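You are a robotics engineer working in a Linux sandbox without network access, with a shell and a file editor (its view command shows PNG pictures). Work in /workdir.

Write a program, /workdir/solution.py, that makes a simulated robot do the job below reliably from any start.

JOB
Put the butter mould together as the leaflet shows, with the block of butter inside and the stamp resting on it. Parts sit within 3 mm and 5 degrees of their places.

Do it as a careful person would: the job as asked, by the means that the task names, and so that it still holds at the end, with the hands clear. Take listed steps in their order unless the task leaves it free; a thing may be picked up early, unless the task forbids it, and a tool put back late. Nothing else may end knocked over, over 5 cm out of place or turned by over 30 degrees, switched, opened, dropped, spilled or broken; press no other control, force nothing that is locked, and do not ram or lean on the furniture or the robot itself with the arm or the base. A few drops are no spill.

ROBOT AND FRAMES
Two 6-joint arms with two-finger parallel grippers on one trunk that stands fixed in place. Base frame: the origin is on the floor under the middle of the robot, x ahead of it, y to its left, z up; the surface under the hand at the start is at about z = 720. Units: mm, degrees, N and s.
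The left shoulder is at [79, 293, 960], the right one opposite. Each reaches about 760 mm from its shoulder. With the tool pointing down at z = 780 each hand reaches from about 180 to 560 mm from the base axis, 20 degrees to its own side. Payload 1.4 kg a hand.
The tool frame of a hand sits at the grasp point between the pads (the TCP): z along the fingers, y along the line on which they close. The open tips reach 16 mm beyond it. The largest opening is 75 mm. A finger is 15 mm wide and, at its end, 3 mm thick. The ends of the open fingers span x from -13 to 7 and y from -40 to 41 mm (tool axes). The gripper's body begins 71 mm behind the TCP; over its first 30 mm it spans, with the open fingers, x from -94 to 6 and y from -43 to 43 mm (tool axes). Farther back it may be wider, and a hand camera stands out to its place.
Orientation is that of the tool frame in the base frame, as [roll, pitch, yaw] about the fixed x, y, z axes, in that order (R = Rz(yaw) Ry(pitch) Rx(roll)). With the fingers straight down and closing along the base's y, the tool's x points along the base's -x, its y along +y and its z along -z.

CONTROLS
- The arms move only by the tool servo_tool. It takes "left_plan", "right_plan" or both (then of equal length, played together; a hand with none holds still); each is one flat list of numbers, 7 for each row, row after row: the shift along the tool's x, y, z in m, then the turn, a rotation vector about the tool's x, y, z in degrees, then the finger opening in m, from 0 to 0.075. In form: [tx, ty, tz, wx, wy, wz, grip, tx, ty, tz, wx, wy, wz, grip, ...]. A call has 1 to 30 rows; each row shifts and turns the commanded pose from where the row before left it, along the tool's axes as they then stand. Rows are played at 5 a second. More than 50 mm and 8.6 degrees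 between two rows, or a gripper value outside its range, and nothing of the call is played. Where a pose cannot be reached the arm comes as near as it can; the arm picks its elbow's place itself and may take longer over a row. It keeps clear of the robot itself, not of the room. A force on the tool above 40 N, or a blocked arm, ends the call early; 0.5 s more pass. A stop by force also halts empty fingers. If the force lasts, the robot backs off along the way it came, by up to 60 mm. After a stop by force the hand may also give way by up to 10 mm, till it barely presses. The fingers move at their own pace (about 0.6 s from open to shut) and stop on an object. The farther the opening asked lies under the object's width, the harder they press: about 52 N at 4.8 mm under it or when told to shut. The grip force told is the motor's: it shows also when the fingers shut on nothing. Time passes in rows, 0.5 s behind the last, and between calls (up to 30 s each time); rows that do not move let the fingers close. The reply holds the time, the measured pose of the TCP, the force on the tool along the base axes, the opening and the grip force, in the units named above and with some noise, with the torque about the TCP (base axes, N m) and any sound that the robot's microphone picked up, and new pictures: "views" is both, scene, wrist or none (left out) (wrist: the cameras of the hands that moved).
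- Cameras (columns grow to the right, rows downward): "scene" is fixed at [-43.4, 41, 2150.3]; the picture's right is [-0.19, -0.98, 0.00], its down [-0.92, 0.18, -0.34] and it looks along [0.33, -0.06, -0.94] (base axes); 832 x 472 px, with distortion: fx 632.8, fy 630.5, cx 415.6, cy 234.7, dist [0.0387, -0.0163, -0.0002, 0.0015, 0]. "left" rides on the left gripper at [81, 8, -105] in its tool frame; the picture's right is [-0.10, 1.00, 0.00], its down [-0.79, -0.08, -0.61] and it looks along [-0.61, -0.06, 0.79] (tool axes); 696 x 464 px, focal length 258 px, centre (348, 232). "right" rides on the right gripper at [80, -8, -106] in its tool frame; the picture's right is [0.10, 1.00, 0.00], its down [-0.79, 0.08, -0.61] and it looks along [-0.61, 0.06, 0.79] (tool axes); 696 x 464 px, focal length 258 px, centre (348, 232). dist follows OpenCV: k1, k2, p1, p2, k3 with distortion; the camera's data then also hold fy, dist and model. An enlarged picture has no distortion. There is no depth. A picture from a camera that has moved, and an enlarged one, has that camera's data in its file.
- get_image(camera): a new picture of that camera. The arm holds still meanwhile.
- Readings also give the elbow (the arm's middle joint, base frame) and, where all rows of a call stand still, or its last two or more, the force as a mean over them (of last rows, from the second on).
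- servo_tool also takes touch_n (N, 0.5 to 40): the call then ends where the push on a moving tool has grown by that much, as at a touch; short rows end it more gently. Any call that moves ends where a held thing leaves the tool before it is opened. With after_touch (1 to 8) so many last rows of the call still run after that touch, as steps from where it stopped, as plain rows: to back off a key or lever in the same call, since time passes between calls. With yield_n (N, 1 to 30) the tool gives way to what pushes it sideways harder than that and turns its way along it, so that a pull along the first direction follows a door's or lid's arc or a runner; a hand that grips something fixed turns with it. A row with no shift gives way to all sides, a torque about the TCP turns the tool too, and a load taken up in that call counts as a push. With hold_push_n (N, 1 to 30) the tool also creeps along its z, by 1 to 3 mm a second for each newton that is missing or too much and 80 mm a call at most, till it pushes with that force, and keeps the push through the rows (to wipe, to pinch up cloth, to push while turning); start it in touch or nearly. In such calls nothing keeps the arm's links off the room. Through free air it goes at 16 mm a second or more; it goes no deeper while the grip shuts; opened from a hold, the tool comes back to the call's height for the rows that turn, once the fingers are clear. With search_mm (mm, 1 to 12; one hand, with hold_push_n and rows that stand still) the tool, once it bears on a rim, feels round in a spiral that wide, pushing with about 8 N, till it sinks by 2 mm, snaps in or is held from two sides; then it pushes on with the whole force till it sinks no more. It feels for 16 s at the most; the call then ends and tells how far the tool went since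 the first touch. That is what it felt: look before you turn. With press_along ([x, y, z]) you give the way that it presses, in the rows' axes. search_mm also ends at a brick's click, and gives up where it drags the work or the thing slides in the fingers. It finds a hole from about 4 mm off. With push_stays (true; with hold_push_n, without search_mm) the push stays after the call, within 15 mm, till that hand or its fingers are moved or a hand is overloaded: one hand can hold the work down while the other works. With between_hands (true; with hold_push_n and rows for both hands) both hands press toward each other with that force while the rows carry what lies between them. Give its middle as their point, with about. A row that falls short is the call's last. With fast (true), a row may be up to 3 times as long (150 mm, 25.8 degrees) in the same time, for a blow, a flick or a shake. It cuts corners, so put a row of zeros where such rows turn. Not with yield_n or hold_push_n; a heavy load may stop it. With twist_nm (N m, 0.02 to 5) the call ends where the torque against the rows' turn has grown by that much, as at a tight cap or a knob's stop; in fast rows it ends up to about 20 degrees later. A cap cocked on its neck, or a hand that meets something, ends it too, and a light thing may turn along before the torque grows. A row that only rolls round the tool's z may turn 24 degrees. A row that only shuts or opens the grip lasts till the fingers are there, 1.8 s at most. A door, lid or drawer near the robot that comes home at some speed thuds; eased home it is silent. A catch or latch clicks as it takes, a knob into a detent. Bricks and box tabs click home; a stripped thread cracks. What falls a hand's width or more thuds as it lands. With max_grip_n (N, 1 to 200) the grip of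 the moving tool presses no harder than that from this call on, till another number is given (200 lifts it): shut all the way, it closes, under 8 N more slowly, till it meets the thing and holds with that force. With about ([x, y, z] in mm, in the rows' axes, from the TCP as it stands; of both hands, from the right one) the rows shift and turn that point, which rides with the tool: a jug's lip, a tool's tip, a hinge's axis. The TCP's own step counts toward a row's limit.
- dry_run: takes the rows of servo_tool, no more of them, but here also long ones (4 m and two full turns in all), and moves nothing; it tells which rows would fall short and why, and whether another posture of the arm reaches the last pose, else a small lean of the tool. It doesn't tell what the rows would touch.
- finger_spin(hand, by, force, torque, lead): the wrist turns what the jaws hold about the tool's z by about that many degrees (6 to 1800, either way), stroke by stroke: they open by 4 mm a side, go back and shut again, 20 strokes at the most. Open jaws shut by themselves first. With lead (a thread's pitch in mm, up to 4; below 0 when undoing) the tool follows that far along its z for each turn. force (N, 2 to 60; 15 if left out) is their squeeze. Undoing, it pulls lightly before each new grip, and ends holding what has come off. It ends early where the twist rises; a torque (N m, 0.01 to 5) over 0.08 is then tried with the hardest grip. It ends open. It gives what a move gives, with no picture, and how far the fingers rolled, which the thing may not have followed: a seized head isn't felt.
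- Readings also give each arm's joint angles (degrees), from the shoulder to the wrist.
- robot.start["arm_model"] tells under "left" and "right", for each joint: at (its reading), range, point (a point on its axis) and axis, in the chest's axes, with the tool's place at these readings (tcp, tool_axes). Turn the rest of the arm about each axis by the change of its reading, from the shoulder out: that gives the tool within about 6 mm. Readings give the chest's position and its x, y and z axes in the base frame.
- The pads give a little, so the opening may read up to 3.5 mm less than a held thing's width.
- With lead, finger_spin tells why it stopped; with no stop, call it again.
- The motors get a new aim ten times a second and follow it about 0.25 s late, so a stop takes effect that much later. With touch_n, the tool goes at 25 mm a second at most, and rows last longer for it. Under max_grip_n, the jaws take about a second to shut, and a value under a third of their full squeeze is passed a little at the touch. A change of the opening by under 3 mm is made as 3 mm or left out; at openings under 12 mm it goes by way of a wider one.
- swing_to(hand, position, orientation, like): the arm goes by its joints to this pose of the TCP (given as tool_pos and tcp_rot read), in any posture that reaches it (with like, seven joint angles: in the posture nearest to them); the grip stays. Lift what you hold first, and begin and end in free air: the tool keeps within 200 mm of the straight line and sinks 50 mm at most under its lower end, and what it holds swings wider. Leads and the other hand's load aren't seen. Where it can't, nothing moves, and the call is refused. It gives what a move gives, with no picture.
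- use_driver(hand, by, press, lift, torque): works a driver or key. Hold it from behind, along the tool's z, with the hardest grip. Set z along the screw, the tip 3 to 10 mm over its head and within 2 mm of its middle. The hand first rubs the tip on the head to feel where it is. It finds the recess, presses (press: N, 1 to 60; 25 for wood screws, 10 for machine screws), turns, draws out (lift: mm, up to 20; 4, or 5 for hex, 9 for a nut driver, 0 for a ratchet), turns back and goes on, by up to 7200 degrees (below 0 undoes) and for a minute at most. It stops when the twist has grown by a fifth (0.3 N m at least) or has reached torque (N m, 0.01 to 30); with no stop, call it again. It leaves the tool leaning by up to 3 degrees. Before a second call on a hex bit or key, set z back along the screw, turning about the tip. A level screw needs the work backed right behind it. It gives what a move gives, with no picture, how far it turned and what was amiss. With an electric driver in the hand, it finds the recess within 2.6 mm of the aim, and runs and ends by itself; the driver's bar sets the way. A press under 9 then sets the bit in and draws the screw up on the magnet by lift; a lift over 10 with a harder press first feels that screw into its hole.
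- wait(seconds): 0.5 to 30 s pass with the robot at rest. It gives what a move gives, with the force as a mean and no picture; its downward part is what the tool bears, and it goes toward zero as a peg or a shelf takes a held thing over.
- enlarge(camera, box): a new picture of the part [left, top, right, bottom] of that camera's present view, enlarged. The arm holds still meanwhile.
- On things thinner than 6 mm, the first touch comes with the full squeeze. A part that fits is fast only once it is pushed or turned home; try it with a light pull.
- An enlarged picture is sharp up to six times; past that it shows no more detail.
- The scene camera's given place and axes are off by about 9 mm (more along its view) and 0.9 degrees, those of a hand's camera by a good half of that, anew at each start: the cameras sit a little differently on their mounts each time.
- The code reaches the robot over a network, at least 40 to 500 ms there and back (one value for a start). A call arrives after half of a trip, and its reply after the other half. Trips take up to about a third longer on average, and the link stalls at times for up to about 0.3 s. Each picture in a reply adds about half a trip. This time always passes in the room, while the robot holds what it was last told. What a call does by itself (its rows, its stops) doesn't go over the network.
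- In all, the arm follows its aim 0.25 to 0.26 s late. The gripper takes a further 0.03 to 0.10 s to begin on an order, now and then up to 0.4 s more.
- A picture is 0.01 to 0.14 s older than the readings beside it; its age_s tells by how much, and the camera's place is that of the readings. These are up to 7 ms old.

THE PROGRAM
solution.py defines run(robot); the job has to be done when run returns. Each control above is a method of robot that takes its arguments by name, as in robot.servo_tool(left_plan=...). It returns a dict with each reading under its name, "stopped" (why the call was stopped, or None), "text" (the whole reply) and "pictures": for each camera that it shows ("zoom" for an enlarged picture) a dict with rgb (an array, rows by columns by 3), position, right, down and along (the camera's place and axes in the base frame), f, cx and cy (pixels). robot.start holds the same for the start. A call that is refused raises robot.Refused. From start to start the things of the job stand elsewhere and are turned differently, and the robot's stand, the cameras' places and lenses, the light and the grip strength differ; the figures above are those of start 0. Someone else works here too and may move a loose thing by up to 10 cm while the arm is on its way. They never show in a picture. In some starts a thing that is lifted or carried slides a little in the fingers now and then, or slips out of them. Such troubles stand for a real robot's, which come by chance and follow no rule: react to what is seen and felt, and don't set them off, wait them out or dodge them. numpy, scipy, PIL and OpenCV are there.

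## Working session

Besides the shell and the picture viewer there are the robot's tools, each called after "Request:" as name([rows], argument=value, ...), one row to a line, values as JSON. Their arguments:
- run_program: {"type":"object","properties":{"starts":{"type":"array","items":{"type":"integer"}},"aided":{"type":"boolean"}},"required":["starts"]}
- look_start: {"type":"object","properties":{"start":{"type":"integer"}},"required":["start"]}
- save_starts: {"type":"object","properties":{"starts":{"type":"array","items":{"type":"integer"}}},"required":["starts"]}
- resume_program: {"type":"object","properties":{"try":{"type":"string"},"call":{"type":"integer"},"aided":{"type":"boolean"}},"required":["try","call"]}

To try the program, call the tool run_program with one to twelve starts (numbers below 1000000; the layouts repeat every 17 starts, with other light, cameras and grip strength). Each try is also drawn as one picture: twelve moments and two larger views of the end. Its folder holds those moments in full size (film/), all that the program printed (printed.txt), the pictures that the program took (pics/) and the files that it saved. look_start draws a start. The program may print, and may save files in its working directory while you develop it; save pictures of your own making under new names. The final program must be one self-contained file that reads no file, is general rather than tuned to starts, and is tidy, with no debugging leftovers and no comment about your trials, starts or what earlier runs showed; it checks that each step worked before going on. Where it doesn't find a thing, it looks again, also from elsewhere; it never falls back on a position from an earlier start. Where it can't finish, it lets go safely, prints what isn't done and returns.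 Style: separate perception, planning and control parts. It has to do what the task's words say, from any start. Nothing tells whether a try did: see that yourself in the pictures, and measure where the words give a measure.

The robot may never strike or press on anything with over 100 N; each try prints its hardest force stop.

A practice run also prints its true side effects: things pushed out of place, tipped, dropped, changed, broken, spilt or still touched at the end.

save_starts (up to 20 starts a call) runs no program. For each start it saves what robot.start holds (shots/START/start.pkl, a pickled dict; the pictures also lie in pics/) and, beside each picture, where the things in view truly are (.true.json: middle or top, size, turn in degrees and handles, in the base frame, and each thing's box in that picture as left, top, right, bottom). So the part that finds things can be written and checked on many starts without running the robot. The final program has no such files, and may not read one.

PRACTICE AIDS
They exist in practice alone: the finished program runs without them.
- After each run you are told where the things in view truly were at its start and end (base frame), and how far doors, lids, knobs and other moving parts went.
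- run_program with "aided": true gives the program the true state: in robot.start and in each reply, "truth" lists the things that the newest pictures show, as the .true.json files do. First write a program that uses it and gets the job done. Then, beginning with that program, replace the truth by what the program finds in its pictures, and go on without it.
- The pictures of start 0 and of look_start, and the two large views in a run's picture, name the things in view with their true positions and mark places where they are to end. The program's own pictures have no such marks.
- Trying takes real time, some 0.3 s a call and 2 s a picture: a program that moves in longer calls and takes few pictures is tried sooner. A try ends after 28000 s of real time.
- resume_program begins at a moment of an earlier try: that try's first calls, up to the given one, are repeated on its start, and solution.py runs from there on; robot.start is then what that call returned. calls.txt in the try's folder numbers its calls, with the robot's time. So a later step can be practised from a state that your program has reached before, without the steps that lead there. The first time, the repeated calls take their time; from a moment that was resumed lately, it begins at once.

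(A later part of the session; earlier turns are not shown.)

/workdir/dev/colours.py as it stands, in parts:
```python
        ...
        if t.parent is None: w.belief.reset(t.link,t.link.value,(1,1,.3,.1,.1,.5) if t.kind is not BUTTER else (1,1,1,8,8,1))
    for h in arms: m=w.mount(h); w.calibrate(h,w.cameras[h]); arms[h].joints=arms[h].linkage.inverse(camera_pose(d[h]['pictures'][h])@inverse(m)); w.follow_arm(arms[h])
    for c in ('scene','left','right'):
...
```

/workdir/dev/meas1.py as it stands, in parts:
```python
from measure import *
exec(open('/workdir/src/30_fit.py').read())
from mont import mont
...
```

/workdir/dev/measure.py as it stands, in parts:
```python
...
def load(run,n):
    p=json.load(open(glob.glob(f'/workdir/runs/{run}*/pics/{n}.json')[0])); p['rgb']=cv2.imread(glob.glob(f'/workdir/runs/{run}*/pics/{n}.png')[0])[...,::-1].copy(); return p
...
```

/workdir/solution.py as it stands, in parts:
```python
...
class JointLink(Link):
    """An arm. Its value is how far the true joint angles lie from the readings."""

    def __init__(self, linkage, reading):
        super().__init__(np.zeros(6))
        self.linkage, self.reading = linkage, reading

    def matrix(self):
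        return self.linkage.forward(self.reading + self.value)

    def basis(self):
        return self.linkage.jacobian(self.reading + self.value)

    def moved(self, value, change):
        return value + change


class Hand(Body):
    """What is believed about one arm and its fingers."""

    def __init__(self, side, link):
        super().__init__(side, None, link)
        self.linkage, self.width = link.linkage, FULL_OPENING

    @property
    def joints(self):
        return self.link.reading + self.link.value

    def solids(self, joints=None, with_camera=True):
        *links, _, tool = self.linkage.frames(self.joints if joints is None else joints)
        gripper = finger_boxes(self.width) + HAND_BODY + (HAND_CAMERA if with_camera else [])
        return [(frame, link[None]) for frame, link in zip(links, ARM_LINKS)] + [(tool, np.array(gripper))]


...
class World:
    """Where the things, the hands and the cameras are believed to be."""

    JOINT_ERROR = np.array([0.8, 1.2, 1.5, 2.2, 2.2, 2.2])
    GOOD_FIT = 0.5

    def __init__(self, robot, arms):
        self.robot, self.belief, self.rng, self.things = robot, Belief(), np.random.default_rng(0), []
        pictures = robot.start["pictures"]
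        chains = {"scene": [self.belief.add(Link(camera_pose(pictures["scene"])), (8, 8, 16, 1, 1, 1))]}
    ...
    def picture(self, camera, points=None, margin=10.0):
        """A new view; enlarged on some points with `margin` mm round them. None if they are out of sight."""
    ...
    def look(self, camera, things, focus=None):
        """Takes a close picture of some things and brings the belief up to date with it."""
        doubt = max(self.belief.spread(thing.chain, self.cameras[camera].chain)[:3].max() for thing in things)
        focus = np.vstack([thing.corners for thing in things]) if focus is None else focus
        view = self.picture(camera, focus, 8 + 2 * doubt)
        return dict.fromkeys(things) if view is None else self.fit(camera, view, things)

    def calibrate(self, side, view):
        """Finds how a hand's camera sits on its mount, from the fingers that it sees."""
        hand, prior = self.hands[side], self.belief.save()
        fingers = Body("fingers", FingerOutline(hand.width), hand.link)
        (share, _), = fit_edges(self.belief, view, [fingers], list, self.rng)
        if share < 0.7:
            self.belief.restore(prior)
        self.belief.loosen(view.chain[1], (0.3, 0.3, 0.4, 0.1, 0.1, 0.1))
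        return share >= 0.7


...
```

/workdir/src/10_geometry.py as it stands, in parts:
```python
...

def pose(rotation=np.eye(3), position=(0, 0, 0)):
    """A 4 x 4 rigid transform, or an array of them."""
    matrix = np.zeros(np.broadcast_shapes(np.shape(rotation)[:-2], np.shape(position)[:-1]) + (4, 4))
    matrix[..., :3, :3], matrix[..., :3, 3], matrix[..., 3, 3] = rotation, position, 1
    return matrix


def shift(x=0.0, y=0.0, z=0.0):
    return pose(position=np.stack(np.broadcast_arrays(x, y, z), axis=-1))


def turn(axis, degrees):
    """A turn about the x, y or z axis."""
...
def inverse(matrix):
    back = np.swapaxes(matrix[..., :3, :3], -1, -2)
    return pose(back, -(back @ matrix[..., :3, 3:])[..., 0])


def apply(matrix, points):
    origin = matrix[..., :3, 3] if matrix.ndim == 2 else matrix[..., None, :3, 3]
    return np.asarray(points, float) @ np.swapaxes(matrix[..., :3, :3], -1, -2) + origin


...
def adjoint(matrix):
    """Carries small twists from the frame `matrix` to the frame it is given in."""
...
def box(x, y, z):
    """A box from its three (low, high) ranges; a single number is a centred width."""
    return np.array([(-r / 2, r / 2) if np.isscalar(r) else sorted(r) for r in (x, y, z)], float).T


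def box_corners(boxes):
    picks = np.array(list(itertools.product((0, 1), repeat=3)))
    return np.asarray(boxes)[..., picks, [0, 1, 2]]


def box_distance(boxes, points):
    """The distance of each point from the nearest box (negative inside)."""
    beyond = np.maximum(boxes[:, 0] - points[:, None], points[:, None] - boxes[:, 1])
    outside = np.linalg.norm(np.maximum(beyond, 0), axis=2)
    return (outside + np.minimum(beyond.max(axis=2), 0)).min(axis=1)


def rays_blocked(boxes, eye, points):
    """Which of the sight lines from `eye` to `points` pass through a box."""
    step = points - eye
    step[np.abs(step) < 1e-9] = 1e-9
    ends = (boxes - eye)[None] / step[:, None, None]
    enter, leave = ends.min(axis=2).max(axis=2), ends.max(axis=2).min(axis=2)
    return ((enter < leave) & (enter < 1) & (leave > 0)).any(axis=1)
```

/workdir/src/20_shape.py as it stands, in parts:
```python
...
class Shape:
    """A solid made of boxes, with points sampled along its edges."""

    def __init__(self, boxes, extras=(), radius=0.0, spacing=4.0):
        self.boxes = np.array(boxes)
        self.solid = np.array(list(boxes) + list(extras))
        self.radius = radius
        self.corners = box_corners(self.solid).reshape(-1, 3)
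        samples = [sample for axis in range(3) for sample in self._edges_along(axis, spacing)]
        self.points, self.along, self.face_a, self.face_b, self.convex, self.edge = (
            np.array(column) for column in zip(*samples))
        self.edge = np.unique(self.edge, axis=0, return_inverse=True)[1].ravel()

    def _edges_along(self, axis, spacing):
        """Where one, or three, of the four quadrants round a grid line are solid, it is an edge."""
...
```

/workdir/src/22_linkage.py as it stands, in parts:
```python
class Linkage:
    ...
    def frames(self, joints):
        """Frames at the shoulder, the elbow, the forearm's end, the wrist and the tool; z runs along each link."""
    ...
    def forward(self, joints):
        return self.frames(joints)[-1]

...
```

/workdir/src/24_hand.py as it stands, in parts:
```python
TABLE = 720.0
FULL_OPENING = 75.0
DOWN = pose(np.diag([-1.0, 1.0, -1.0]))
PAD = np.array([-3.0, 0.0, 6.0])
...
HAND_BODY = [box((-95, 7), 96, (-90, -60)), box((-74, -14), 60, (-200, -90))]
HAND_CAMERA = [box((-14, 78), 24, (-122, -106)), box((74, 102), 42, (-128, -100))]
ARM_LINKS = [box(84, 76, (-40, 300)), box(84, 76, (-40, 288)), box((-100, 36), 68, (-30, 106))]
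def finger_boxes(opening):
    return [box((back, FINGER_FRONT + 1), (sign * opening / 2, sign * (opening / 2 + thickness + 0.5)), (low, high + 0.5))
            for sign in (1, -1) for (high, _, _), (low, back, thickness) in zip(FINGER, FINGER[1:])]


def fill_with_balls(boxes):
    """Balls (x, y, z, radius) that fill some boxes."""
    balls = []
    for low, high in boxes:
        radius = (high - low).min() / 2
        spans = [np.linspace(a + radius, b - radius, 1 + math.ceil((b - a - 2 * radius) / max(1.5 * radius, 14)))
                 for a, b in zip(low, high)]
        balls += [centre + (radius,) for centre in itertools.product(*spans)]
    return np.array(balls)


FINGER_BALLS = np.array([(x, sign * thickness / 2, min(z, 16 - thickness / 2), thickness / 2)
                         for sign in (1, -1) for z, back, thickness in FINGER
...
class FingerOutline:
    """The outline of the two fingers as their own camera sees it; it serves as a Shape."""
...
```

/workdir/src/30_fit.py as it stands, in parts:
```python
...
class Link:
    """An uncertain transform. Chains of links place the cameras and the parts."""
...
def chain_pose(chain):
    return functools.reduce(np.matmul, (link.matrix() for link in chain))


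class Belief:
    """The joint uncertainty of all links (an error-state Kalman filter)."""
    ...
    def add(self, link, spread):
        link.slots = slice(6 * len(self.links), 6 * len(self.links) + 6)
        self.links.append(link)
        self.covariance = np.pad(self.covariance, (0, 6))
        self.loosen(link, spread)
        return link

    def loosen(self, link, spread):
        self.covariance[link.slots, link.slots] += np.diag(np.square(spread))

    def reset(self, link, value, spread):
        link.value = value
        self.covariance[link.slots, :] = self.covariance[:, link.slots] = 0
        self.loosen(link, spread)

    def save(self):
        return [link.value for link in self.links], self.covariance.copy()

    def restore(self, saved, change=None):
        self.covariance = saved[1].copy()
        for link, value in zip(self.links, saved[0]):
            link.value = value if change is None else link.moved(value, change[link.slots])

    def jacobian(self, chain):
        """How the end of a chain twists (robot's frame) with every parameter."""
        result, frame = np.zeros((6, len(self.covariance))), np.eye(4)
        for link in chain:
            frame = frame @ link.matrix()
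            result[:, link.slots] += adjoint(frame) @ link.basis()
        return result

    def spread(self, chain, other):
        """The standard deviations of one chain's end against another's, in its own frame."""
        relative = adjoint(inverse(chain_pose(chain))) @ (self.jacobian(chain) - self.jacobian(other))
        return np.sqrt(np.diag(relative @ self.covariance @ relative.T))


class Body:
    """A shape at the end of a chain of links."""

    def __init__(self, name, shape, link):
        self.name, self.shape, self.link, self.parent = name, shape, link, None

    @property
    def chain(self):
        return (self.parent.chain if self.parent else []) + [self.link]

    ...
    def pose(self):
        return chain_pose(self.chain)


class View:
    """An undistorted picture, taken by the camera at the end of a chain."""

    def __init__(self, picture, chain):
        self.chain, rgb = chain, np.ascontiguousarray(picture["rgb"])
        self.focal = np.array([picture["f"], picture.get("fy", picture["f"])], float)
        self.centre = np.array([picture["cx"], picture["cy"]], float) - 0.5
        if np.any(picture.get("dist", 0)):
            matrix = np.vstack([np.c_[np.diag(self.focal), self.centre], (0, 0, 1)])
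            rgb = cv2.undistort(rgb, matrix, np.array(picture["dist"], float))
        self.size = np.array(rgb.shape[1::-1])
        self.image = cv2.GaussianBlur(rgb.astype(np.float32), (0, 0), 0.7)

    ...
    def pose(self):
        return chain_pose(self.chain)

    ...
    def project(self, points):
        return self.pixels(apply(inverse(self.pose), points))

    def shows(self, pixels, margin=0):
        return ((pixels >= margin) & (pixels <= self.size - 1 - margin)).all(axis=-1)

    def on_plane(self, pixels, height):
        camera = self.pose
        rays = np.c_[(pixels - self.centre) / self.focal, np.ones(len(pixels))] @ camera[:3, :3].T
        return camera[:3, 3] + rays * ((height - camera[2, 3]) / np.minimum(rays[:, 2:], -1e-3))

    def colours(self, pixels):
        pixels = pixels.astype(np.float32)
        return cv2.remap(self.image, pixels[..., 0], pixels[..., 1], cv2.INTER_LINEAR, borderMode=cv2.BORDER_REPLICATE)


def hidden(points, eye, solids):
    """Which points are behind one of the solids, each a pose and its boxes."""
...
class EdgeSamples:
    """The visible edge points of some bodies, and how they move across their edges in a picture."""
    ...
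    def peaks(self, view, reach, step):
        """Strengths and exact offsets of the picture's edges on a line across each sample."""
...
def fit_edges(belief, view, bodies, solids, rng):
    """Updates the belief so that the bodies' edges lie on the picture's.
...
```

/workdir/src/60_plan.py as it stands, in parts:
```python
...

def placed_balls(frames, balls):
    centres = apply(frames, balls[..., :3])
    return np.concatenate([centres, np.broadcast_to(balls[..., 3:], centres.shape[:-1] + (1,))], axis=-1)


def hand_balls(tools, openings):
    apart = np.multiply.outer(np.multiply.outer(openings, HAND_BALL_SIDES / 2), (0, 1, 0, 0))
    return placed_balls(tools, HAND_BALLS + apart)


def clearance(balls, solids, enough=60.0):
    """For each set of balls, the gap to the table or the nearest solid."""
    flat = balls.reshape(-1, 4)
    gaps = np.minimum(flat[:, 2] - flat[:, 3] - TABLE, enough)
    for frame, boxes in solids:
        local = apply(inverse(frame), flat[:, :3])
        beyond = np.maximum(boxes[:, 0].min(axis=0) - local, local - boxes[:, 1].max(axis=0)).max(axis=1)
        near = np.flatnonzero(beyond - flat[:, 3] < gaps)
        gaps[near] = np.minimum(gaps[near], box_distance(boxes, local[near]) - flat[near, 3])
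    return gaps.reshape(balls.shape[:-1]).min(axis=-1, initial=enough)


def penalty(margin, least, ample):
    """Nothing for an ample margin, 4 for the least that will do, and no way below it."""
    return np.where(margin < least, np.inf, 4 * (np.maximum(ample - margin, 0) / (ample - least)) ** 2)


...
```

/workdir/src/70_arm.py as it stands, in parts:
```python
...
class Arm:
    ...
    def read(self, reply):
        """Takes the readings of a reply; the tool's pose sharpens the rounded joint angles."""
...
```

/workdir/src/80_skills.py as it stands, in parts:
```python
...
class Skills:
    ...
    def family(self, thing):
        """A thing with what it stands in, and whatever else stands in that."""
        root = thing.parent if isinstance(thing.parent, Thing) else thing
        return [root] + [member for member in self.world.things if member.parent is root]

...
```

```bash
cd /workdir && cp -r src src_old1 && cat > src/26_parts.py <<'EOF'
# Each material's colours from full light to deep shade, where the table looks like TABLE_COLOUR, and their scatter.
Material = collections.namedtuple("Material", "shades scatter")
TABLE_COLOUR = (160, 134, 104)
TABLE_TOP = Material(((185, 157, 124), TABLE_COLOUR, (120, 97, 70)), 3.5)
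PALE_WOOD = Material(((265, 220, 165), (225, 182, 132), (180, 138, 85), (110, 78, 36)), 6)
RACK_WOOD = Material(((205, 165, 116), (159, 124, 80), (106, 76, 34), (70, 45, 10)), 5)
ORANGE_WOOD = Material(((230, 170, 116), (160, 102, 42), (115, 68, 15), (80, 44, 5)), 7)
DARK_WOOD = Material(((135, 100, 86), (105, 66, 40), (81, 45, 12), (52, 27, 4)), 7)
RED = Material(((220, 100, 90), (150, 55, 42), (80, 16, 4)), 14)
YELLOW = Material(((278, 258, 180), (235, 215, 130), (200, 180, 80), (150, 124, 44)), 10)
WHITE = Material(((290, 285, 272), (225, 215, 200), (175, 167, 155)), 7)
MATERIALS = (TABLE_TOP, PALE_WOOD, RACK_WOOD, ORANGE_WOOD, DARK_WOOD, RED, YELLOW, WHITE)

Grasps = collections.namedtuple("Grasps", "tools width cost")
PITCHES = range(-60, 61, 10)
ROLL_SHARES = np.array([0, -0.5, 0.5, -1, 1])


def pinches(spots, roll=0.0, rest=np.eye(4)):
    """Tool poses in a part's frame, for spots (x, y, z, yaw, width, cost) where the pads meet it as it lies at `rest`.

    A pitch leans the hand within the pads' plane. Each grasp has a row of rolls, which lean it across; the part follows
    the pads as they shut, so it is always held as by the first of the row.
    """
    rows = np.array([spot + way for spot in spots for way in itertools.product((0, 180), PITCHES)], float)
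    x, y, z, yaw, width, cost, flip, pitch = rows.T
    upright, lean = inverse(rest) @ shift(x, y, z) @ turn("z", yaw + flip) @ DOWN, turn("y", pitch) @ shift(*-PAD)
    return Grasps(upright[:, None] @ turn("x", roll * ROLL_SHARES) @ lean[:, None], width, cost + (pitch / 30) ** 2)


def joined(*sets):
    return Grasps(*map(np.concatenate, zip(*sets)))


@dataclasses.dataclass(eq=False)
class Fit:
    """How a part goes into the mould. Poses are in the base's frame."""

    seats: tuple                # its places; each lists the poses that are as good as one another
    slack: tuple                # how loosely it sits there (mm, degrees)
    rim: float                  # how far above its seat it first meets the mould
    corner: tuple               # the corner of its underside that goes in first
    entry: tuple                # rows of: that corner's offset (out along x, out along y, up), then pitch, roll and yaw
    press: float = 6.0          # how far beyond the seat the soft arm is sent to press it home
    drop: float = 0.0           # how far above the seat the fingers have to let go of it


@dataclasses.dataclass(eq=False)
class Kind:
    """A sort of thing. Its frame lies in the middle of its underside, with x along its length."""

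    name: str
    shape: Shape
    material: Material
    grasps: Grasps = None
    fit: Fit = None
    rests: tuple = (np.eye(4),)     # the ways in which it can lie on the table
    play: float = 24.0              # how much wider than the part the fingers open to take it
    force: float = 200.0            # the most that they may squeeze it


def frame_boxes(outer, inner, heights):
    """Four walls round a rectangular opening."""
    return ([box(outer[0], (sign * inner[1] / 2, sign * outer[1] / 2), heights) for sign in (1, -1)]
            + [box((sign * inner[0] / 2, sign * outer[0] / 2), outer[1], heights) for sign in (1, -1)])


def rack_shape(length, width, spacing, gap):
    rails = [box(length, (centre + sign * gap, centre + sign * (gap + 7)), (0, 24))
             for centre in (spacing, -spacing) for sign in (1, -1)]
    return Shape([box(length, width, (0, RACK_FLOOR))] + rails)


def both_ways(seat):
    return seat, seat @ turn("z", 180)


def on_side(width, height):
    return shift(0, -height / 2, width / 2) @ turn("x", -90)


def on_end(length, height):
    return tuple(shift(-sign * height / 2, 0, length / 2) @ turn("y", sign * 90) for sign in (1, -1))


RACK_FLOOR, SLOT_FLOOR, BASE_TOP = 8.0, 12.0, 22.0

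BASE = Kind(
    "base",
    Shape([box(230, 140, (0, SLOT_FLOOR)), box(230, 54, (0, BASE_TOP))] + frame_boxes((230, 140), (161, 80), (0, BASE_TOP))),
    PALE_WOOD,
    pinches([(x, y, 25, 0, width, (x / 50) ** 2 + abs(y) / 30) for x in (-60, -30, 0, 30, 60)
             for y, width in ((0, 54), (55, 30), (-55, 30))]),
    play=9.0)
SIDE_BOARD = Kind(
    "side board",
    Shape([box(131.6, (-1, 6), (0, 70)), box(93, 12, (0, 70))]
          + [box((sign * 57.5, sign * end), 12, (0, height)) for sign in (1, -1) for end, height in ((65.8, 70), (80, 54))]),
    ORANGE_WOOD,
    joined(pinches([(sign * x, 0, z, 0, 12, (x / 45) ** 2) for x, z in ((20, 55), (36, 55), (55, 55), (68, 44))
                    for sign in (1, -1)] + [(0, 0, 55, 0, 12, 0)], 6),
           pinches([(x, 0, 14, 0, 70, 0) for x in (-30, 0, 30)], rest=on_side(12, 70))),
    Fit(seats=tuple((turn("z", yaw) @ shift(0, 33.5, SLOT_FLOOR),) for yaw in (0, 180)),
        slack=(0.35, 0.35, 0.15, 1.0, 0.1, 0.15), rim=10.0, corner=(80, 6),
        entry=((-6, -3, 13, 4, 8, 0), (-6, -3, 5, 4, 8, 0), (-6, 4, 3, 4, 8, 0), (-6, 2, 1, 4, 0, 0), (4, 0, 0, 4, 0, 0),
               (3, 0, -3, 0, 0, 0))),
    rests=(np.eye(4), on_side(12, 70), *on_end(160, 54)))
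END_BOARD = Kind(
    "end board",
    Shape([box(64, 10, (0, 60))], spacing=3.0),
    DARK_WOOD,
    joined(pinches([(x, 0, z, 0, 10, (x / 12) ** 2 + (z - 46) / 8) for x in (-8, -4, 0, 4, 8) for z in (46, 53)], 6),
           pinches([(0, y, 12, 90, 64, 0) for y in (0, 12)], rest=on_side(10, 60))),
    Fit(seats=tuple(both_ways(shift(x, 0, BASE_TOP) @ turn("z", 90)) for x in (52, -52)),
        slack=(0.5, 0.5, 0.15, 0.4, 0.2, 0.4), rim=60.0, corner=(32, 5),
        entry=((-2, -3, 63, 8, 8, 0), (-2, -3, 55, 8, 8, 0), (-2, 3, 52, 8, 8, 0), (0, 1, 50, 8, 0, 0), (1.5, 0, 48, 0, 0, 2),
               (1.5, 0, 47, 0, 0, -2), (0.5, 0, 45, 0, 0, 0))),
    rests=(np.eye(4), on_side(10, 60)))
HOOP = Kind(
    "hoop",
    Shape(frame_boxes((158, 104), (134.5, 80.5), (0, 16))),
    RED,
    pinches([(x, y, z, 90, 11.75, (y / 12) ** 2 + (z - 14) / 4) for x in (73.1, -73.1) for y in (-8, 0, 8) for z in (14, 17)], 14),
    Fit(seats=(both_ways(shift(z=SLOT_FLOOR + 54)),), slack=(1.0, 0.7, 0.2, 0.2, 0.2, 0.4), rim=16.0, corner=(67.25, 40.25),
        entry=((3, 4, 19, 2, 5, 0), (3, 4, 10, 2, 5, 0), (-3, -3, 8, 2, 5, 0), (-2, -2, 4, 0, 0, 0), (0, 0, -3, 0, 0, 0))),
    play=18.0)
BUTTER = Kind(
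    "butter",
    Shape([box(88, 50, (0, 46))], radius=3.0, spacing=3.0),
    YELLOW,
    joined(pinches([(x, 0, 45, 0, 50, (x / 10) ** 2) for x in (-10, 0, 10)], 8),
           pinches([(x, 0, 35, 0, 46, 1) for x in (-10, 0, 10)], rest=on_side(50, 46))),
    Fit(seats=(both_ways(shift(z=BASE_TOP)),), slack=(1.8, 1.5, 0.5, 0.5, 0.5, 1.5), rim=60.0, corner=(44, 25),
        entry=((0, 0, 64, 0, 0, 0), (0, 0, 45, 0, 0, 0), (0, 0, 28, 0, 0, 0)), press=0.0, drop=28.0),
    rests=(np.eye(4), on_side(50, 46), *on_end(88, 46)), play=25.0, force=6.0)
STAMP = Kind(
    "stamp",
    Shape([box(91, 52, (0, 10))], knob=[box(24, 24, (10, 58)), box(16, 30, (10, 58)), box(30, 16, (10, 58))], spacing=3.0),
    PALE_WOOD,
    pinches([(0, 0, 48, yaw, 30, 0) for yaw in range(0, 180, 15)]),
    Fit(seats=(both_ways(shift(z=BASE_TOP + 46)),), slack=(1.0, 1.0, 0.8, 0.6, 0.6, 1.0), rim=14.0, corner=(45.5, 26),
        entry=((-2, -2, 17, 3, 5, 0), (-2, -2, 9, 3, 5, 0), (2.5, 2.5, 7, 3, 5, 0), (1.5, 1.5, 4, 0, 0, 0), (0, 0, -1, 0, 0, 0)),
        press=3.0),
    rests=(np.eye(4), shift(0, -20, 27.7) @ turn("x", -105)), play=28.0)
LONG_RACK = Kind("long rack", rack_shape(130, 124, 40, 7), RACK_WOOD,
                 pinches([(x, y, 23, 0, 28, (x / 50) ** 2) for x in (-45, -22, 0, 22, 45) for y in (40, -40)], 4))
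SHORT_RACK = Kind("short rack", rack_shape(80, 104, 30, 6), RACK_WOOD,
                  pinches([(x, y, 23, 0, 26, (x / 30) ** 2) for x in (-22, 0, 22) for y in (30, -30)], 4))
SLAB = Kind("slab", Shape([box(140, 100, (0, 10))]), WHITE)
LEAFLET = Kind("leaflet", Shape([box(420, (0, 2), (0, 282))], spacing=8.0), WHITE, rests=(turn("x", -20),))

RACKS = {LONG_RACK: (SIDE_BOARD, 40), SHORT_RACK: (END_BOARD, 30)}
STEPS = (SIDE_BOARD, END_BOARD, HOOP, BUTTER, STAMP)
EOF
python3 - <<'EOF'
import re
p='/workdir/src/20_shape.py'; s=open(p).read()
s=s.replace('''    """A solid made of boxes, with points sampled along its edges."""

    def __init__(self, boxes, extras=(), radius=0.0, spacing=4.0):
        self.boxes = np.array(boxes)
        self.solid = np.array(list(boxes) + list(extras))
''','''    """A solid made of boxes, with points sampled along its edges. A knob is round and dark, and gives no edges."""

    def __init__(self, boxes, knob=(), radius=0.0, spacing=4.0):
        self.boxes, self.knob = np.array(boxes), np.array(knob)
        self.solid = np.array(list(boxes) + list(knob))
''')
s=s.replace('''        self.corners = box_corners(self.solid).reshape(-1, 3)
''','''        self.corners = box_corners(self.solid).reshape(-1, 3)
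        self.balls = fill_with_balls(self.solid)
''')
open(p,'w').write(s)
p='/workdir/src/24_hand.py'; s=open(p).read()
i=s.index('def fill_with_balls'); j=s.index('FINGER_BALLS =')
fn=s[i:j]; open(p,'w').write(s[:i]+s[j:])
p='/workdir/src/10_geometry.py'; s=open(p).read()
s=s.replace('def rays_blocked',fn+'def rays_blocked'); open(p,'w').write(s)

p='/workdir/src/30_fit.py'; s=open(p).read()
s=s.replace('''        self.loosen(link, spread)
        return link

    def loosen(self, link, spread):
        self.covariance[link.slots, link.slots] += np.diag(np.square(spread))

    def reset(self, link, value, spread):
        link.value = value
        self.covariance[link.slots, :] = self.covariance[:, link.slots] = 0
        self.loosen(link, spread)
''','''        self.loosen(link, spread)
        return link

    def loosen(self, link, spread, axes=np.eye(4)):
        root = adjoint(axes) * np.asarray(spread, float)
        self.covariance[link.slots, link.slots] += root @ root.T

    def reset(self, link, value):
        link.value = value
        self.covariance[link.slots, :] = self.covariance[:, link.slots] = 0
''')
s=s.replace('''        return np.sqrt(np.diag(relative @ self.covariance @ relative.T))
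''','''        return np.sqrt(np.diag(relative @ self.covariance @ relative.T))

    def sighted(self, chain, camera, spread):
        """Notes that a chain's end lies within `spread` mm of the camera's sight line to where it is believed to be."""
        origin = chain_pose(chain)[:3, 3]
        ray = origin - chain_pose(camera)[:3, 3]
        relative = adjoint(shift(*-origin))[:3] @ (self.jacobian(chain) - self.jacobian(camera))
        rows = (np.eye(3) - np.outer(ray, ray) / (ray @ ray)) @ relative
        shared = rows @ self.covariance
        self.covariance = self.covariance - shared.T @ np.linalg.solve(shared @ rows.T + spread ** 2 * np.eye(3), shared)
''')
s=s.replace('''    def __init__(self, picture, chain):
        self.chain, rgb = chain, np.ascontiguousarray(picture["rgb"])
''','''    def __init__(self, camera, picture, chain):
        self.camera, self.chain, rgb = camera, chain, np.ascontiguousarray(picture["rgb"])
''')
i=s.index('    def on_plane'); j=s.index('    def colours'); s=s[:i]+s[j:]
s+='''

def edge_evidence(belief, view, body, solids):
    """How many more of a body's visible edge samples the picture bears out than not."""
    samples = EdgeSamples(belief, view, [body], solids)
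    if len(samples.pixel) == 0:
        return 0
    strength, exact = samples.peaks(view, 1.5, 0.5)
    return (2 * ((strength > 0.15) & (np.abs(exact) < 1.5)).any(axis=1) - 1).sum()
'''
open(p,'w').write(s.replace('\n\n\n\n','\n\n\n'))
EOF
cat > src/35_detect.py <<'EOF'
class ColourMaps:
    """How well each pixel of a view fits each material, from 0 to 1. What known things cover counts for less."""

    TO_FEATURES = np.array([[0.2, 0.25, 0.05], [1, -1, 0], [0, 0.8, -0.8]], np.float32).T

    def __init__(self, view, known, solids):
        self.view = view
        features = (view.image * np.float32(TABLE_COLOUR / self._table_colour(solids))) @ self.TO_FEATURES
        fits = [self._likelihood(features, material) for material in MATERIALS]
        rivals = [np.max(fits[1:], axis=0)] + [fits[0]] * (len(fits) - 1)
        covered = np.zeros(features.shape[:2], np.uint8)
        for frame, boxes in known:
            for corners in apply(inverse(view.pose) @ frame, box_corners(boxes)):
                if corners[:, 2].min() > 20:
                    cv2.fillConvexPoly(covered, cv2.convexHull(np.int32(view.pixels(corners))), 1)
        maps = np.array([fit / (fit + rival + 4e-4) for fit, rival in zip(fits, rivals)])
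        maps[:, covered > 0] *= 0.6
        maps[0, covered > 0] = 0.6
        self.maps = np.pad(maps, ((0, 0), (1, 1), (1, 1)), constant_values=0.25)

    def _table_colour(self, solids):
        points = np.array(list(itertools.product(range(300, 650, 8), range(-450, 350, 8), [TABLE + 1])))
        pixels = self.view.project(points)
        bare = self.view.shows(pixels) & ~hidden(points, self.view.pose[:3, 3], solids)
        return np.median(self.view.colours(pixels[bare][None])[0], axis=0) if bare.sum() > 50 else np.array(TABLE_COLOUR)

    def _likelihood(self, features, material):
        shades, nearest = np.float32(material.shades) @ self.TO_FEATURES, np.float32(np.inf)
        for light, dark in zip(shades, shades[1:]):
            offset, step = features - light, dark - light
            offset -= np.clip(offset @ step / (step @ step), 0, 1)[..., None] * step
            nearest = np.minimum(nearest, np.einsum("...i,...i", offset, offset))
        return (1 + nearest / (8 * material.scatter ** 2)) ** -5 / material.scatter ** 2

    def scores(self, places, points, materials, weights):
        """For each place, the weighted fit of some points with the materials expected there."""
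        pixels = self.view.pixels(apply(inverse(self.view.pose) @ places, points))
        cells = np.clip(pixels + 1.5, 0, self.view.size + 1).astype(np.int32)
        return self.maps[materials, cells[..., 1], cells[..., 0]] @ weights


def template(members, rng):
    """Points in some things (kind, pose on the table) and on the table round them, with their materials and weights."""
    groups = []
    for kind, place in members:
        shape = kind.shape
        inset = (shape.points - 4 * (shape.face_a + shape.face_b))[shape.convex]
        bulk = shape.boxes[rng.integers(len(shape.boxes), size=25)]
        groups.append((apply(place, np.vstack([rng.choice(inset, 45), rng.uniform(bulk[:, 0], bulk[:, 1])])), kind.material))
        if len(shape.knob):
            groups.append((apply(place, rng.uniform(*shape.knob[0], size=(25, 3))), DARK_WOOD))
    corners = np.vstack([apply(place, kind.shape.corners) for kind, place in members])
    ground = rng.uniform(corners.min(axis=0) - 18, corners.max(axis=0) + 18, size=(3000, 3)) * (1, 1, 0)
    gaps = np.min([box_distance(kind.shape.solid, apply(inverse(place), ground)) for kind, place in members], axis=0)
    ring, inside = ground[(gaps > 7) & (gaps < 16)][:60], sum(len(points) for points, _ in groups)
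    materials = [MATERIALS.index(material) for points, material in groups + [(ring, TABLE_TOP)] for _ in points]
    weights = np.r_[np.full(inside, 0.65 / inside), np.full(len(ring), 0.35 / len(ring))]
    return np.vstack([points for points, _ in groups] + [ring]), np.array(materials), weights


def likely_places(maps, members, rng):
    """Where on the table some things that stand together may be: pairs of a score and a pose."""
    points, materials, weights = template(members, rng)

    def scores(guesses, picks=slice(None)):
        places = shift(guesses[..., 0], guesses[..., 1], TABLE) @ turn("z", guesses[..., 2])
        return maps.scores(places, points[picks], materials[picks], weights[picks])

    grid = np.stack(np.meshgrid(np.arange(100, 1000, 12.0), np.arange(-800, 700, 12.0), 0), axis=-1).reshape(-1, 3)
    grid[:, 2] = rng.uniform(0, 360, len(grid))
    grid = grid[np.argsort(-scores(grid, materials > 0))[:1200], None] + np.outer(np.arange(0, 360, 15), (0, 0, 1))
    grid, seeds = grid.reshape(-1, 3), []
    for guess in grid[np.argsort(-scores(grid, slice(None, None, 2)))[:3000]]:
        if len(seeds) < 24 and all((np.abs((guess - seed + 180) % 360 - 180) > (30, 30, 25)).any() for seed in seeds):
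            seeds.append(guess)
    seeds = np.array(seeds)
    for step in (8, 6, 4, 3, 2):
        guesses = seeds[:, None] + step * np.vstack([np.zeros(3), rng.normal(size=(60, 3))])
        seeds = guesses[np.arange(len(seeds)), scores(guesses).argmax(axis=1)]
    return [(score, shift(x, y, TABLE) @ turn("z", yaw)) for score, (x, y, yaw) in zip(scores(seeds), seeds)]
EOF
cat > src/40_world.py <<'EOF'
class JointLink(Link):
    """An arm. Its value is how far the true joint angles lie from the readings."""

    def __init__(self, linkage, reading):
        super().__init__(np.zeros(6))
        self.linkage, self.reading = linkage, reading

    def matrix(self):
        return self.linkage.forward(self.reading + self.value)

    def basis(self):
        return self.linkage.jacobian(self.reading + self.value)

    def moved(self, value, change):
        return value + change


class Hand(Body):
    """What is believed about one arm and its fingers."""

    def __init__(self, side, link):
        super().__init__(side, None, link)
        self.linkage, self.width = link.linkage, FULL_OPENING

    @property
    def joints(self):
        return self.link.reading + self.link.value

    def solids(self, with_camera=True):
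        *links, _, tool = self.linkage.frames(self.joints)
        gripper = finger_boxes(self.width) + HAND_BODY + (HAND_CAMERA if with_camera else [])
        return [(frame, link[None]) for frame, link in zip(links, ARM_LINKS)] + [(tool, np.array(gripper))]


# How freely a thing can shift (mm) and turn (degrees) where it is.
LYING = np.array([1, 1, 0.05, 0.02, 0.02, 0.6])
LEANING = np.array([1, 1, 1, 1.5, 1.5, 1])
RACKED = np.array([1.5, 0.6, 0.15, 0.8, 0.15, 0.4])
HELD = np.array([1, 0.3, 1, 0.4, 1, 0.4])


class Thing(Body):
    """A thing of the job. Its parent is the hand, rack or base that bears it; None for the table."""

    def __init__(self, kind, link):
        super().__init__(kind.name, kind.shape, link)
        self.kind, self.freedom, self.lost, self.seat = kind, LYING, True, None

    @property
    def root(self):
        return self.parent if isinstance(self.parent, Thing) else self

    @property
    def solid(self):
        return self.pose, self.shape.solid

    @property
    def corners(self):
        return apply(self.pose, self.shape.corners)

    @property
    def pivot(self):
        """The axes, in its own frame, to which its freedom refers."""
        if isinstance(self.parent, Hand):
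            return inverse(self.link.value) @ shift(*PAD)
        return np.eye(4) if self.parent else pose(self.link.value[:3, :3].T)


def camera_pose(picture):
    left, _, right = np.linalg.svd(np.array([picture["right"], picture["down"], picture["along"]], float).T)
    return pose(left @ right, picture["position"])


class World:
    """Where the things, the hands and the cameras are believed to be."""

    JOINT_ERROR = np.array([0.8, 1.2, 1.5, 2.2, 2.2, 2.2])
    GOOD_FIT, SURE_FIT = 0.5, 0.68
    FINEST_PIXEL = 0.28

    def __init__(self, robot, arms):
        self.robot, self.belief, self.rng = robot, Belief(), np.random.default_rng(0)
        pictures = robot.start["pictures"]
        chains = {"scene": [self.belief.add(Link(camera_pose(pictures["scene"])), (8, 8, 16, 1, 1, 1))]}
        self.hands, self.things, self.ground = {}, [], np.zeros((0, 3))
        for side, arm in arms.items():
            link = self.belief.add(JointLink(arm.linkage, arm.joints), self.JOINT_ERROR)
            mount = Link(inverse(link.matrix()) @ camera_pose(pictures[side]))
            self.hands[side], chains[side] = Hand(side, link), [link, self.belief.add(mount, (4, 4, 7, 0.4, 0.4, 0.4))]
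        self.cameras = {name: View(name, pictures[name], chain) for name, chain in chains.items()}
        for kind in (LEAFLET, BASE, LONG_RACK, SHORT_RACK, HOOP, BUTTER, STAMP, SLAB):
            thing = self._add(kind)
            if kind in RACKS:
                board, spacing = RACKS[kind]
                for sign in (1, -1):
                    self.put(self._add(board), thing, shift(0, sign * spacing, RACK_FLOOR), RACKED, 1.5)
        self.base = self.all(BASE)[0]

    # What is where

    def _add(self, kind):
        self.things.append(Thing(kind, self.belief.add(Link(np.eye(4)), np.zeros(6))))
        return self.things[-1]

    def all(self, kind):
        return [thing for thing in self.things if thing.kind is kind]

    def known(self):
        return [thing for thing in self.things if not thing.root.lost]

    def borne_by(self, body):
        return [thing for thing in self.things if thing.parent is body]

    def family(self, thing):
        """A thing with what it stands in, and whatever else stands in that."""
        return [thing.root] + self.borne_by(thing.root)

    def open_seats(self, kind):
        taken = [part.seat for part in self.all(kind)]
        return [index for index, seat in enumerate(kind.fit.seats) if not any(a is b for a in seat for b in taken)]

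    def solids(self, without=()):
        return [thing.solid for thing in self.known() if thing not in without]

    def occluders(self, camera):
        return self.solids() + [solid for side, hand in self.hands.items() for solid in hand.solids(side != camera)]

    def put(self, thing, parent, place, freedom, doubt=1.0):
        """Notes that a thing now lies at about `place` in its parent's frame."""
        thing.parent, thing.freedom, thing.lost, thing.seat = parent, np.asarray(freedom), False, None
        self.belief.reset(thing.link, place)
        self.loosen(thing, doubt)

    def put_in_seat(self, part, seat):
        self.put(part, self.base, seat, part.kind.fit.slack)
        part.seat = seat

    def lose(self, thing):
        thing.parent, thing.lost, thing.seat = None, True, None

    def loosen(self, thing, factor):
        self.belief.loosen(thing.link, factor * thing.freedom, thing.pivot)

    def jostle(self, thing, factor):
        """Allows for a thing having been pushed about, along with what is seated in it."""
        self.loosen(thing.root, factor)
        for member in self.borne_by(thing.root):
            if member.seat is None:
                self.loosen(member, 0.5)
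            else:
                self.put_in_seat(member, member.seat)

    def follow_arm(self, arm, strained):
        """Takes an arm's new readings; the joints' errors change with its posture and its load."""
        hand = self.hands[arm.side]
        travel = np.abs(arm.joints - hand.link.reading)
        if travel.max() > 0.15:
            share = 0.1 + 0.1 * strained + 0.004 * (travel + travel.max())
            self.belief.loosen(hand.link, self.JOINT_ERROR * np.minimum(share, 0.6))
        hand.link.reading, hand.width = arm.joints, arm.width

    def note_ground(self):
        """Remembers where things have stood: between those places the table is known to be."""
        corners = np.vstack([self.ground] + [thing.corners for thing in self.known() if thing.parent is None])
        self.ground = corners[corners[:, 2] < TABLE + 15]

    # Pictures

    def whole_view(self, camera):
        return View(camera, self.robot.get_image(camera=camera)["pictures"][camera], self.cameras[camera].chain)

    def close_view(self, camera, points, margin):
        """A new view, enlarged on some points with `margin` mm round them; None if they are out of sight."""
        whole = self.cameras[camera]
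        seen = apply(inverse(whole.pose), points)
        pixels, pixel_size = whole.pixels(seen), max(np.median(seen[:, 2]), 50) / whole.focal[0]
        pad = 4 + margin / pixel_size
        low, high = np.maximum(pixels.min(axis=0) - pad, 0), np.minimum(pixels.max(axis=0) + pad, whole.size)
        if (high - low).min() < 8 or seen[:, 2].max() < 50:
            return None
        size = np.maximum(high - low, whole.size * np.clip(self.FINEST_PIXEL / pixel_size, 1 / 6, 1))
        low = np.clip((low + high - size) / 2, 0, whole.size - size)
        reply = self.robot.enlarge(camera=camera, box=[int(edge) for edge in np.r_[low, low + size]])
        return View(camera, reply["pictures"]["zoom"], whole.chain)

    def calibrate(self, view):
        """Finds how a hand's camera sits on its mount, from the fingers that it sees."""
        hand, prior = self.hands[view.camera], self.belief.save()
        fingers = Body("fingers", FingerOutline(hand.width), hand.link)
        (share, _), = fit_edges(self.belief, view, [fingers], list, self.rng)
        if share < self.SURE_FIT:
            self.belief.restore(prior)
        self.belief.loosen(view.chain[1], (0.3, 0.3, 0.4, 0.1, 0.1, 0.1))
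        return share >= self.SURE_FIT

    def _fit_once(self, view, things):
        supports, prior = {}, self.belief.save()
        while things:
            results = fit_edges(self.belief, view, things, lambda: self.occluders(view.camera), self.rng)
            supports.update({thing: share if count >= 15 else None for thing, (share, count) in zip(things, results)})
            good = [thing for thing in things if supports[thing] is None or supports[thing] >= self.GOOD_FIT]
            if len(good) == len(things):
                break
            self.belief.restore(prior)
            things = good
        return supports

    def fit(self, view, things):
        """Fits things to a view. Gives each one's support, or None where too little of it is in sight.

        Things that fit badly get a second chance with more freedom.
        """
        self.belief.loosen(view.chain[-1], (0.05, 0.05, 0.05, 0.02, 0.02, 0.02))
        prior = self.belief.save()
        supports = self._fit_once(view, things)
        doubtful = [thing for thing in things if supports[thing] is not None and supports[thing] < self.SURE_FIT]
        if doubtful:
            first = self.belief.save()
            self.belief.restore(prior)
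            for thing in doubtful:
                self.loosen(thing, 5)
            if view.camera in self.hands:
                self.belief.loosen(view.chain[0], 0.3 * self.JOINT_ERROR)
            second = self._fit_once(view, things)
            gains = {thing: (second[thing] or 0) - support for thing, support in supports.items() if support is not None}
            if sum(gains.values()) > 0.15 and any((second[thing] or 0) > self.SURE_FIT for thing in doubtful):
                return second
            self.belief.restore(first)
        return supports

    def look(self, camera, things, focus=None):
        """Takes a close picture of some things and brings the belief up to date with it."""
        doubt = max(self.belief.spread(thing.chain, self.cameras[camera].chain)[:3].max() for thing in things)
        focus = np.vstack([thing.corners for thing in things]) if focus is None else focus
        view = self.close_view(camera, focus, 8 + 2 * doubt)
        if view is None:
            return dict.fromkeys(things)
        supports = self.fit(view, things)
        for thing in things:
            free = thing.seat is None and not isinstance(thing.parent, Hand)
            if thing.kind is SIDE_BOARD and free and (supports[thing] or 0) > self.GOOD_FIT:
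                self._check_grooves(view, thing)
        return supports

    def _check_grooves(self, view, board):
        """Turns a side board's model round if the picture shows the grooves on its other face."""
        place, evidence = board.link.value, []
        for board.link.value in (place @ turn("z", 180), place):
            evidence.append(edge_evidence(self.belief, view, board, self.occluders(view.camera)))
        if evidence[0] > evidence[1] + 8:
            self.put(board, board.parent, place @ turn("z", 180), board.freedom)

    # Searching

    def _candidates(self, thing, view):
        """The places that the colours of a view suggest for a lost thing; the best first."""
        maps, ranked, distinct = ColourMaps(view, self.solids(), self.occluders(view.camera)), [], []
        for rest in thing.kind.rests:
            members = [(thing.kind, rest)] + [(member.kind, member.link.value) for member in self.borne_by(thing)]
            ranked += [(score, place @ rest) for score, place in likely_places(maps, members, self.rng) if score > 0.45]
        for _, place in sorted(ranked, key=lambda pair: -pair[0]):
            outline = apply(place, thing.shape.corners)
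            if all(np.linalg.norm(outline[:, None] - seen, axis=2).min(axis=1).max() > 20 for seen, _ in distinct):
                distinct.append((outline, place))
        return [place for _, place in distinct]

    def _is_borne_out(self, thing, supports):
        shares = [share for share in supports.values() if share is not None]
        family = self.family(thing)
        room = clearance(placed_balls(thing.pose, thing.shape.balls), self.solids(family))
        return supports[thing] is not None and np.mean(shares) > self.SURE_FIT and room > -4

    def find(self, thing, view):
        """Looks for a lost thing in a view, and checks the find on a close picture."""
        family, prior = self.family(thing), self.belief.save()
        may_lean = thing.kind is BUTTER or thing.kind is LEAFLET
        for place in self._candidates(thing, view)[:4]:
            for freedom in (LEANING,) if may_lean else (LYING, LEANING) if thing.kind.fit else (LYING,):
                self.put(thing, None, place, freedom, 5)
                self.belief.loosen(thing.link, (80, 80, 0, 0, 0, 4), thing.pivot)
                self.belief.sighted(thing.chain, view.chain, 5 + np.ptp(thing.shape.corners) / 60)
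                if (self._is_borne_out(thing, self._fit_once(view, family))
                        and self._is_borne_out(thing, self.look(view.camera, family))):
                    return True
                self.belief.restore(prior)
                self.lose(thing)
        return False
EOF
python3 - <<'EOF'
p='/workdir/src/60_plan.py'; s=open(p).read()
i=s.index('def placed_balls'); j=s.index('def hand_balls'); k=s.index('def clearance'); l=s.index('def penalty')
open('/workdir/src/25_room.py','w').write(s[i:l].rstrip()+'\n')
EOF
cat src/25_room.py | head -12
```

```text
def placed_balls(frames, balls):
    centres = apply(frames, balls[..., :3])
    return np.concatenate([centres, np.broadcast_to(balls[..., 3:], centres.shape[:-1] + (1,))], axis=-1)


def hand_balls(tools, openings):
    apart = np.multiply.outer(np.multiply.outer(openings, HAND_BALL_SIDES / 2), (0, 1, 0, 0))
    return placed_balls(tools, HAND_BALLS + apart)


def clearance(balls, solids, enough=60.0):
    """For each set of balls, the gap to the table or the nearest solid."""
```

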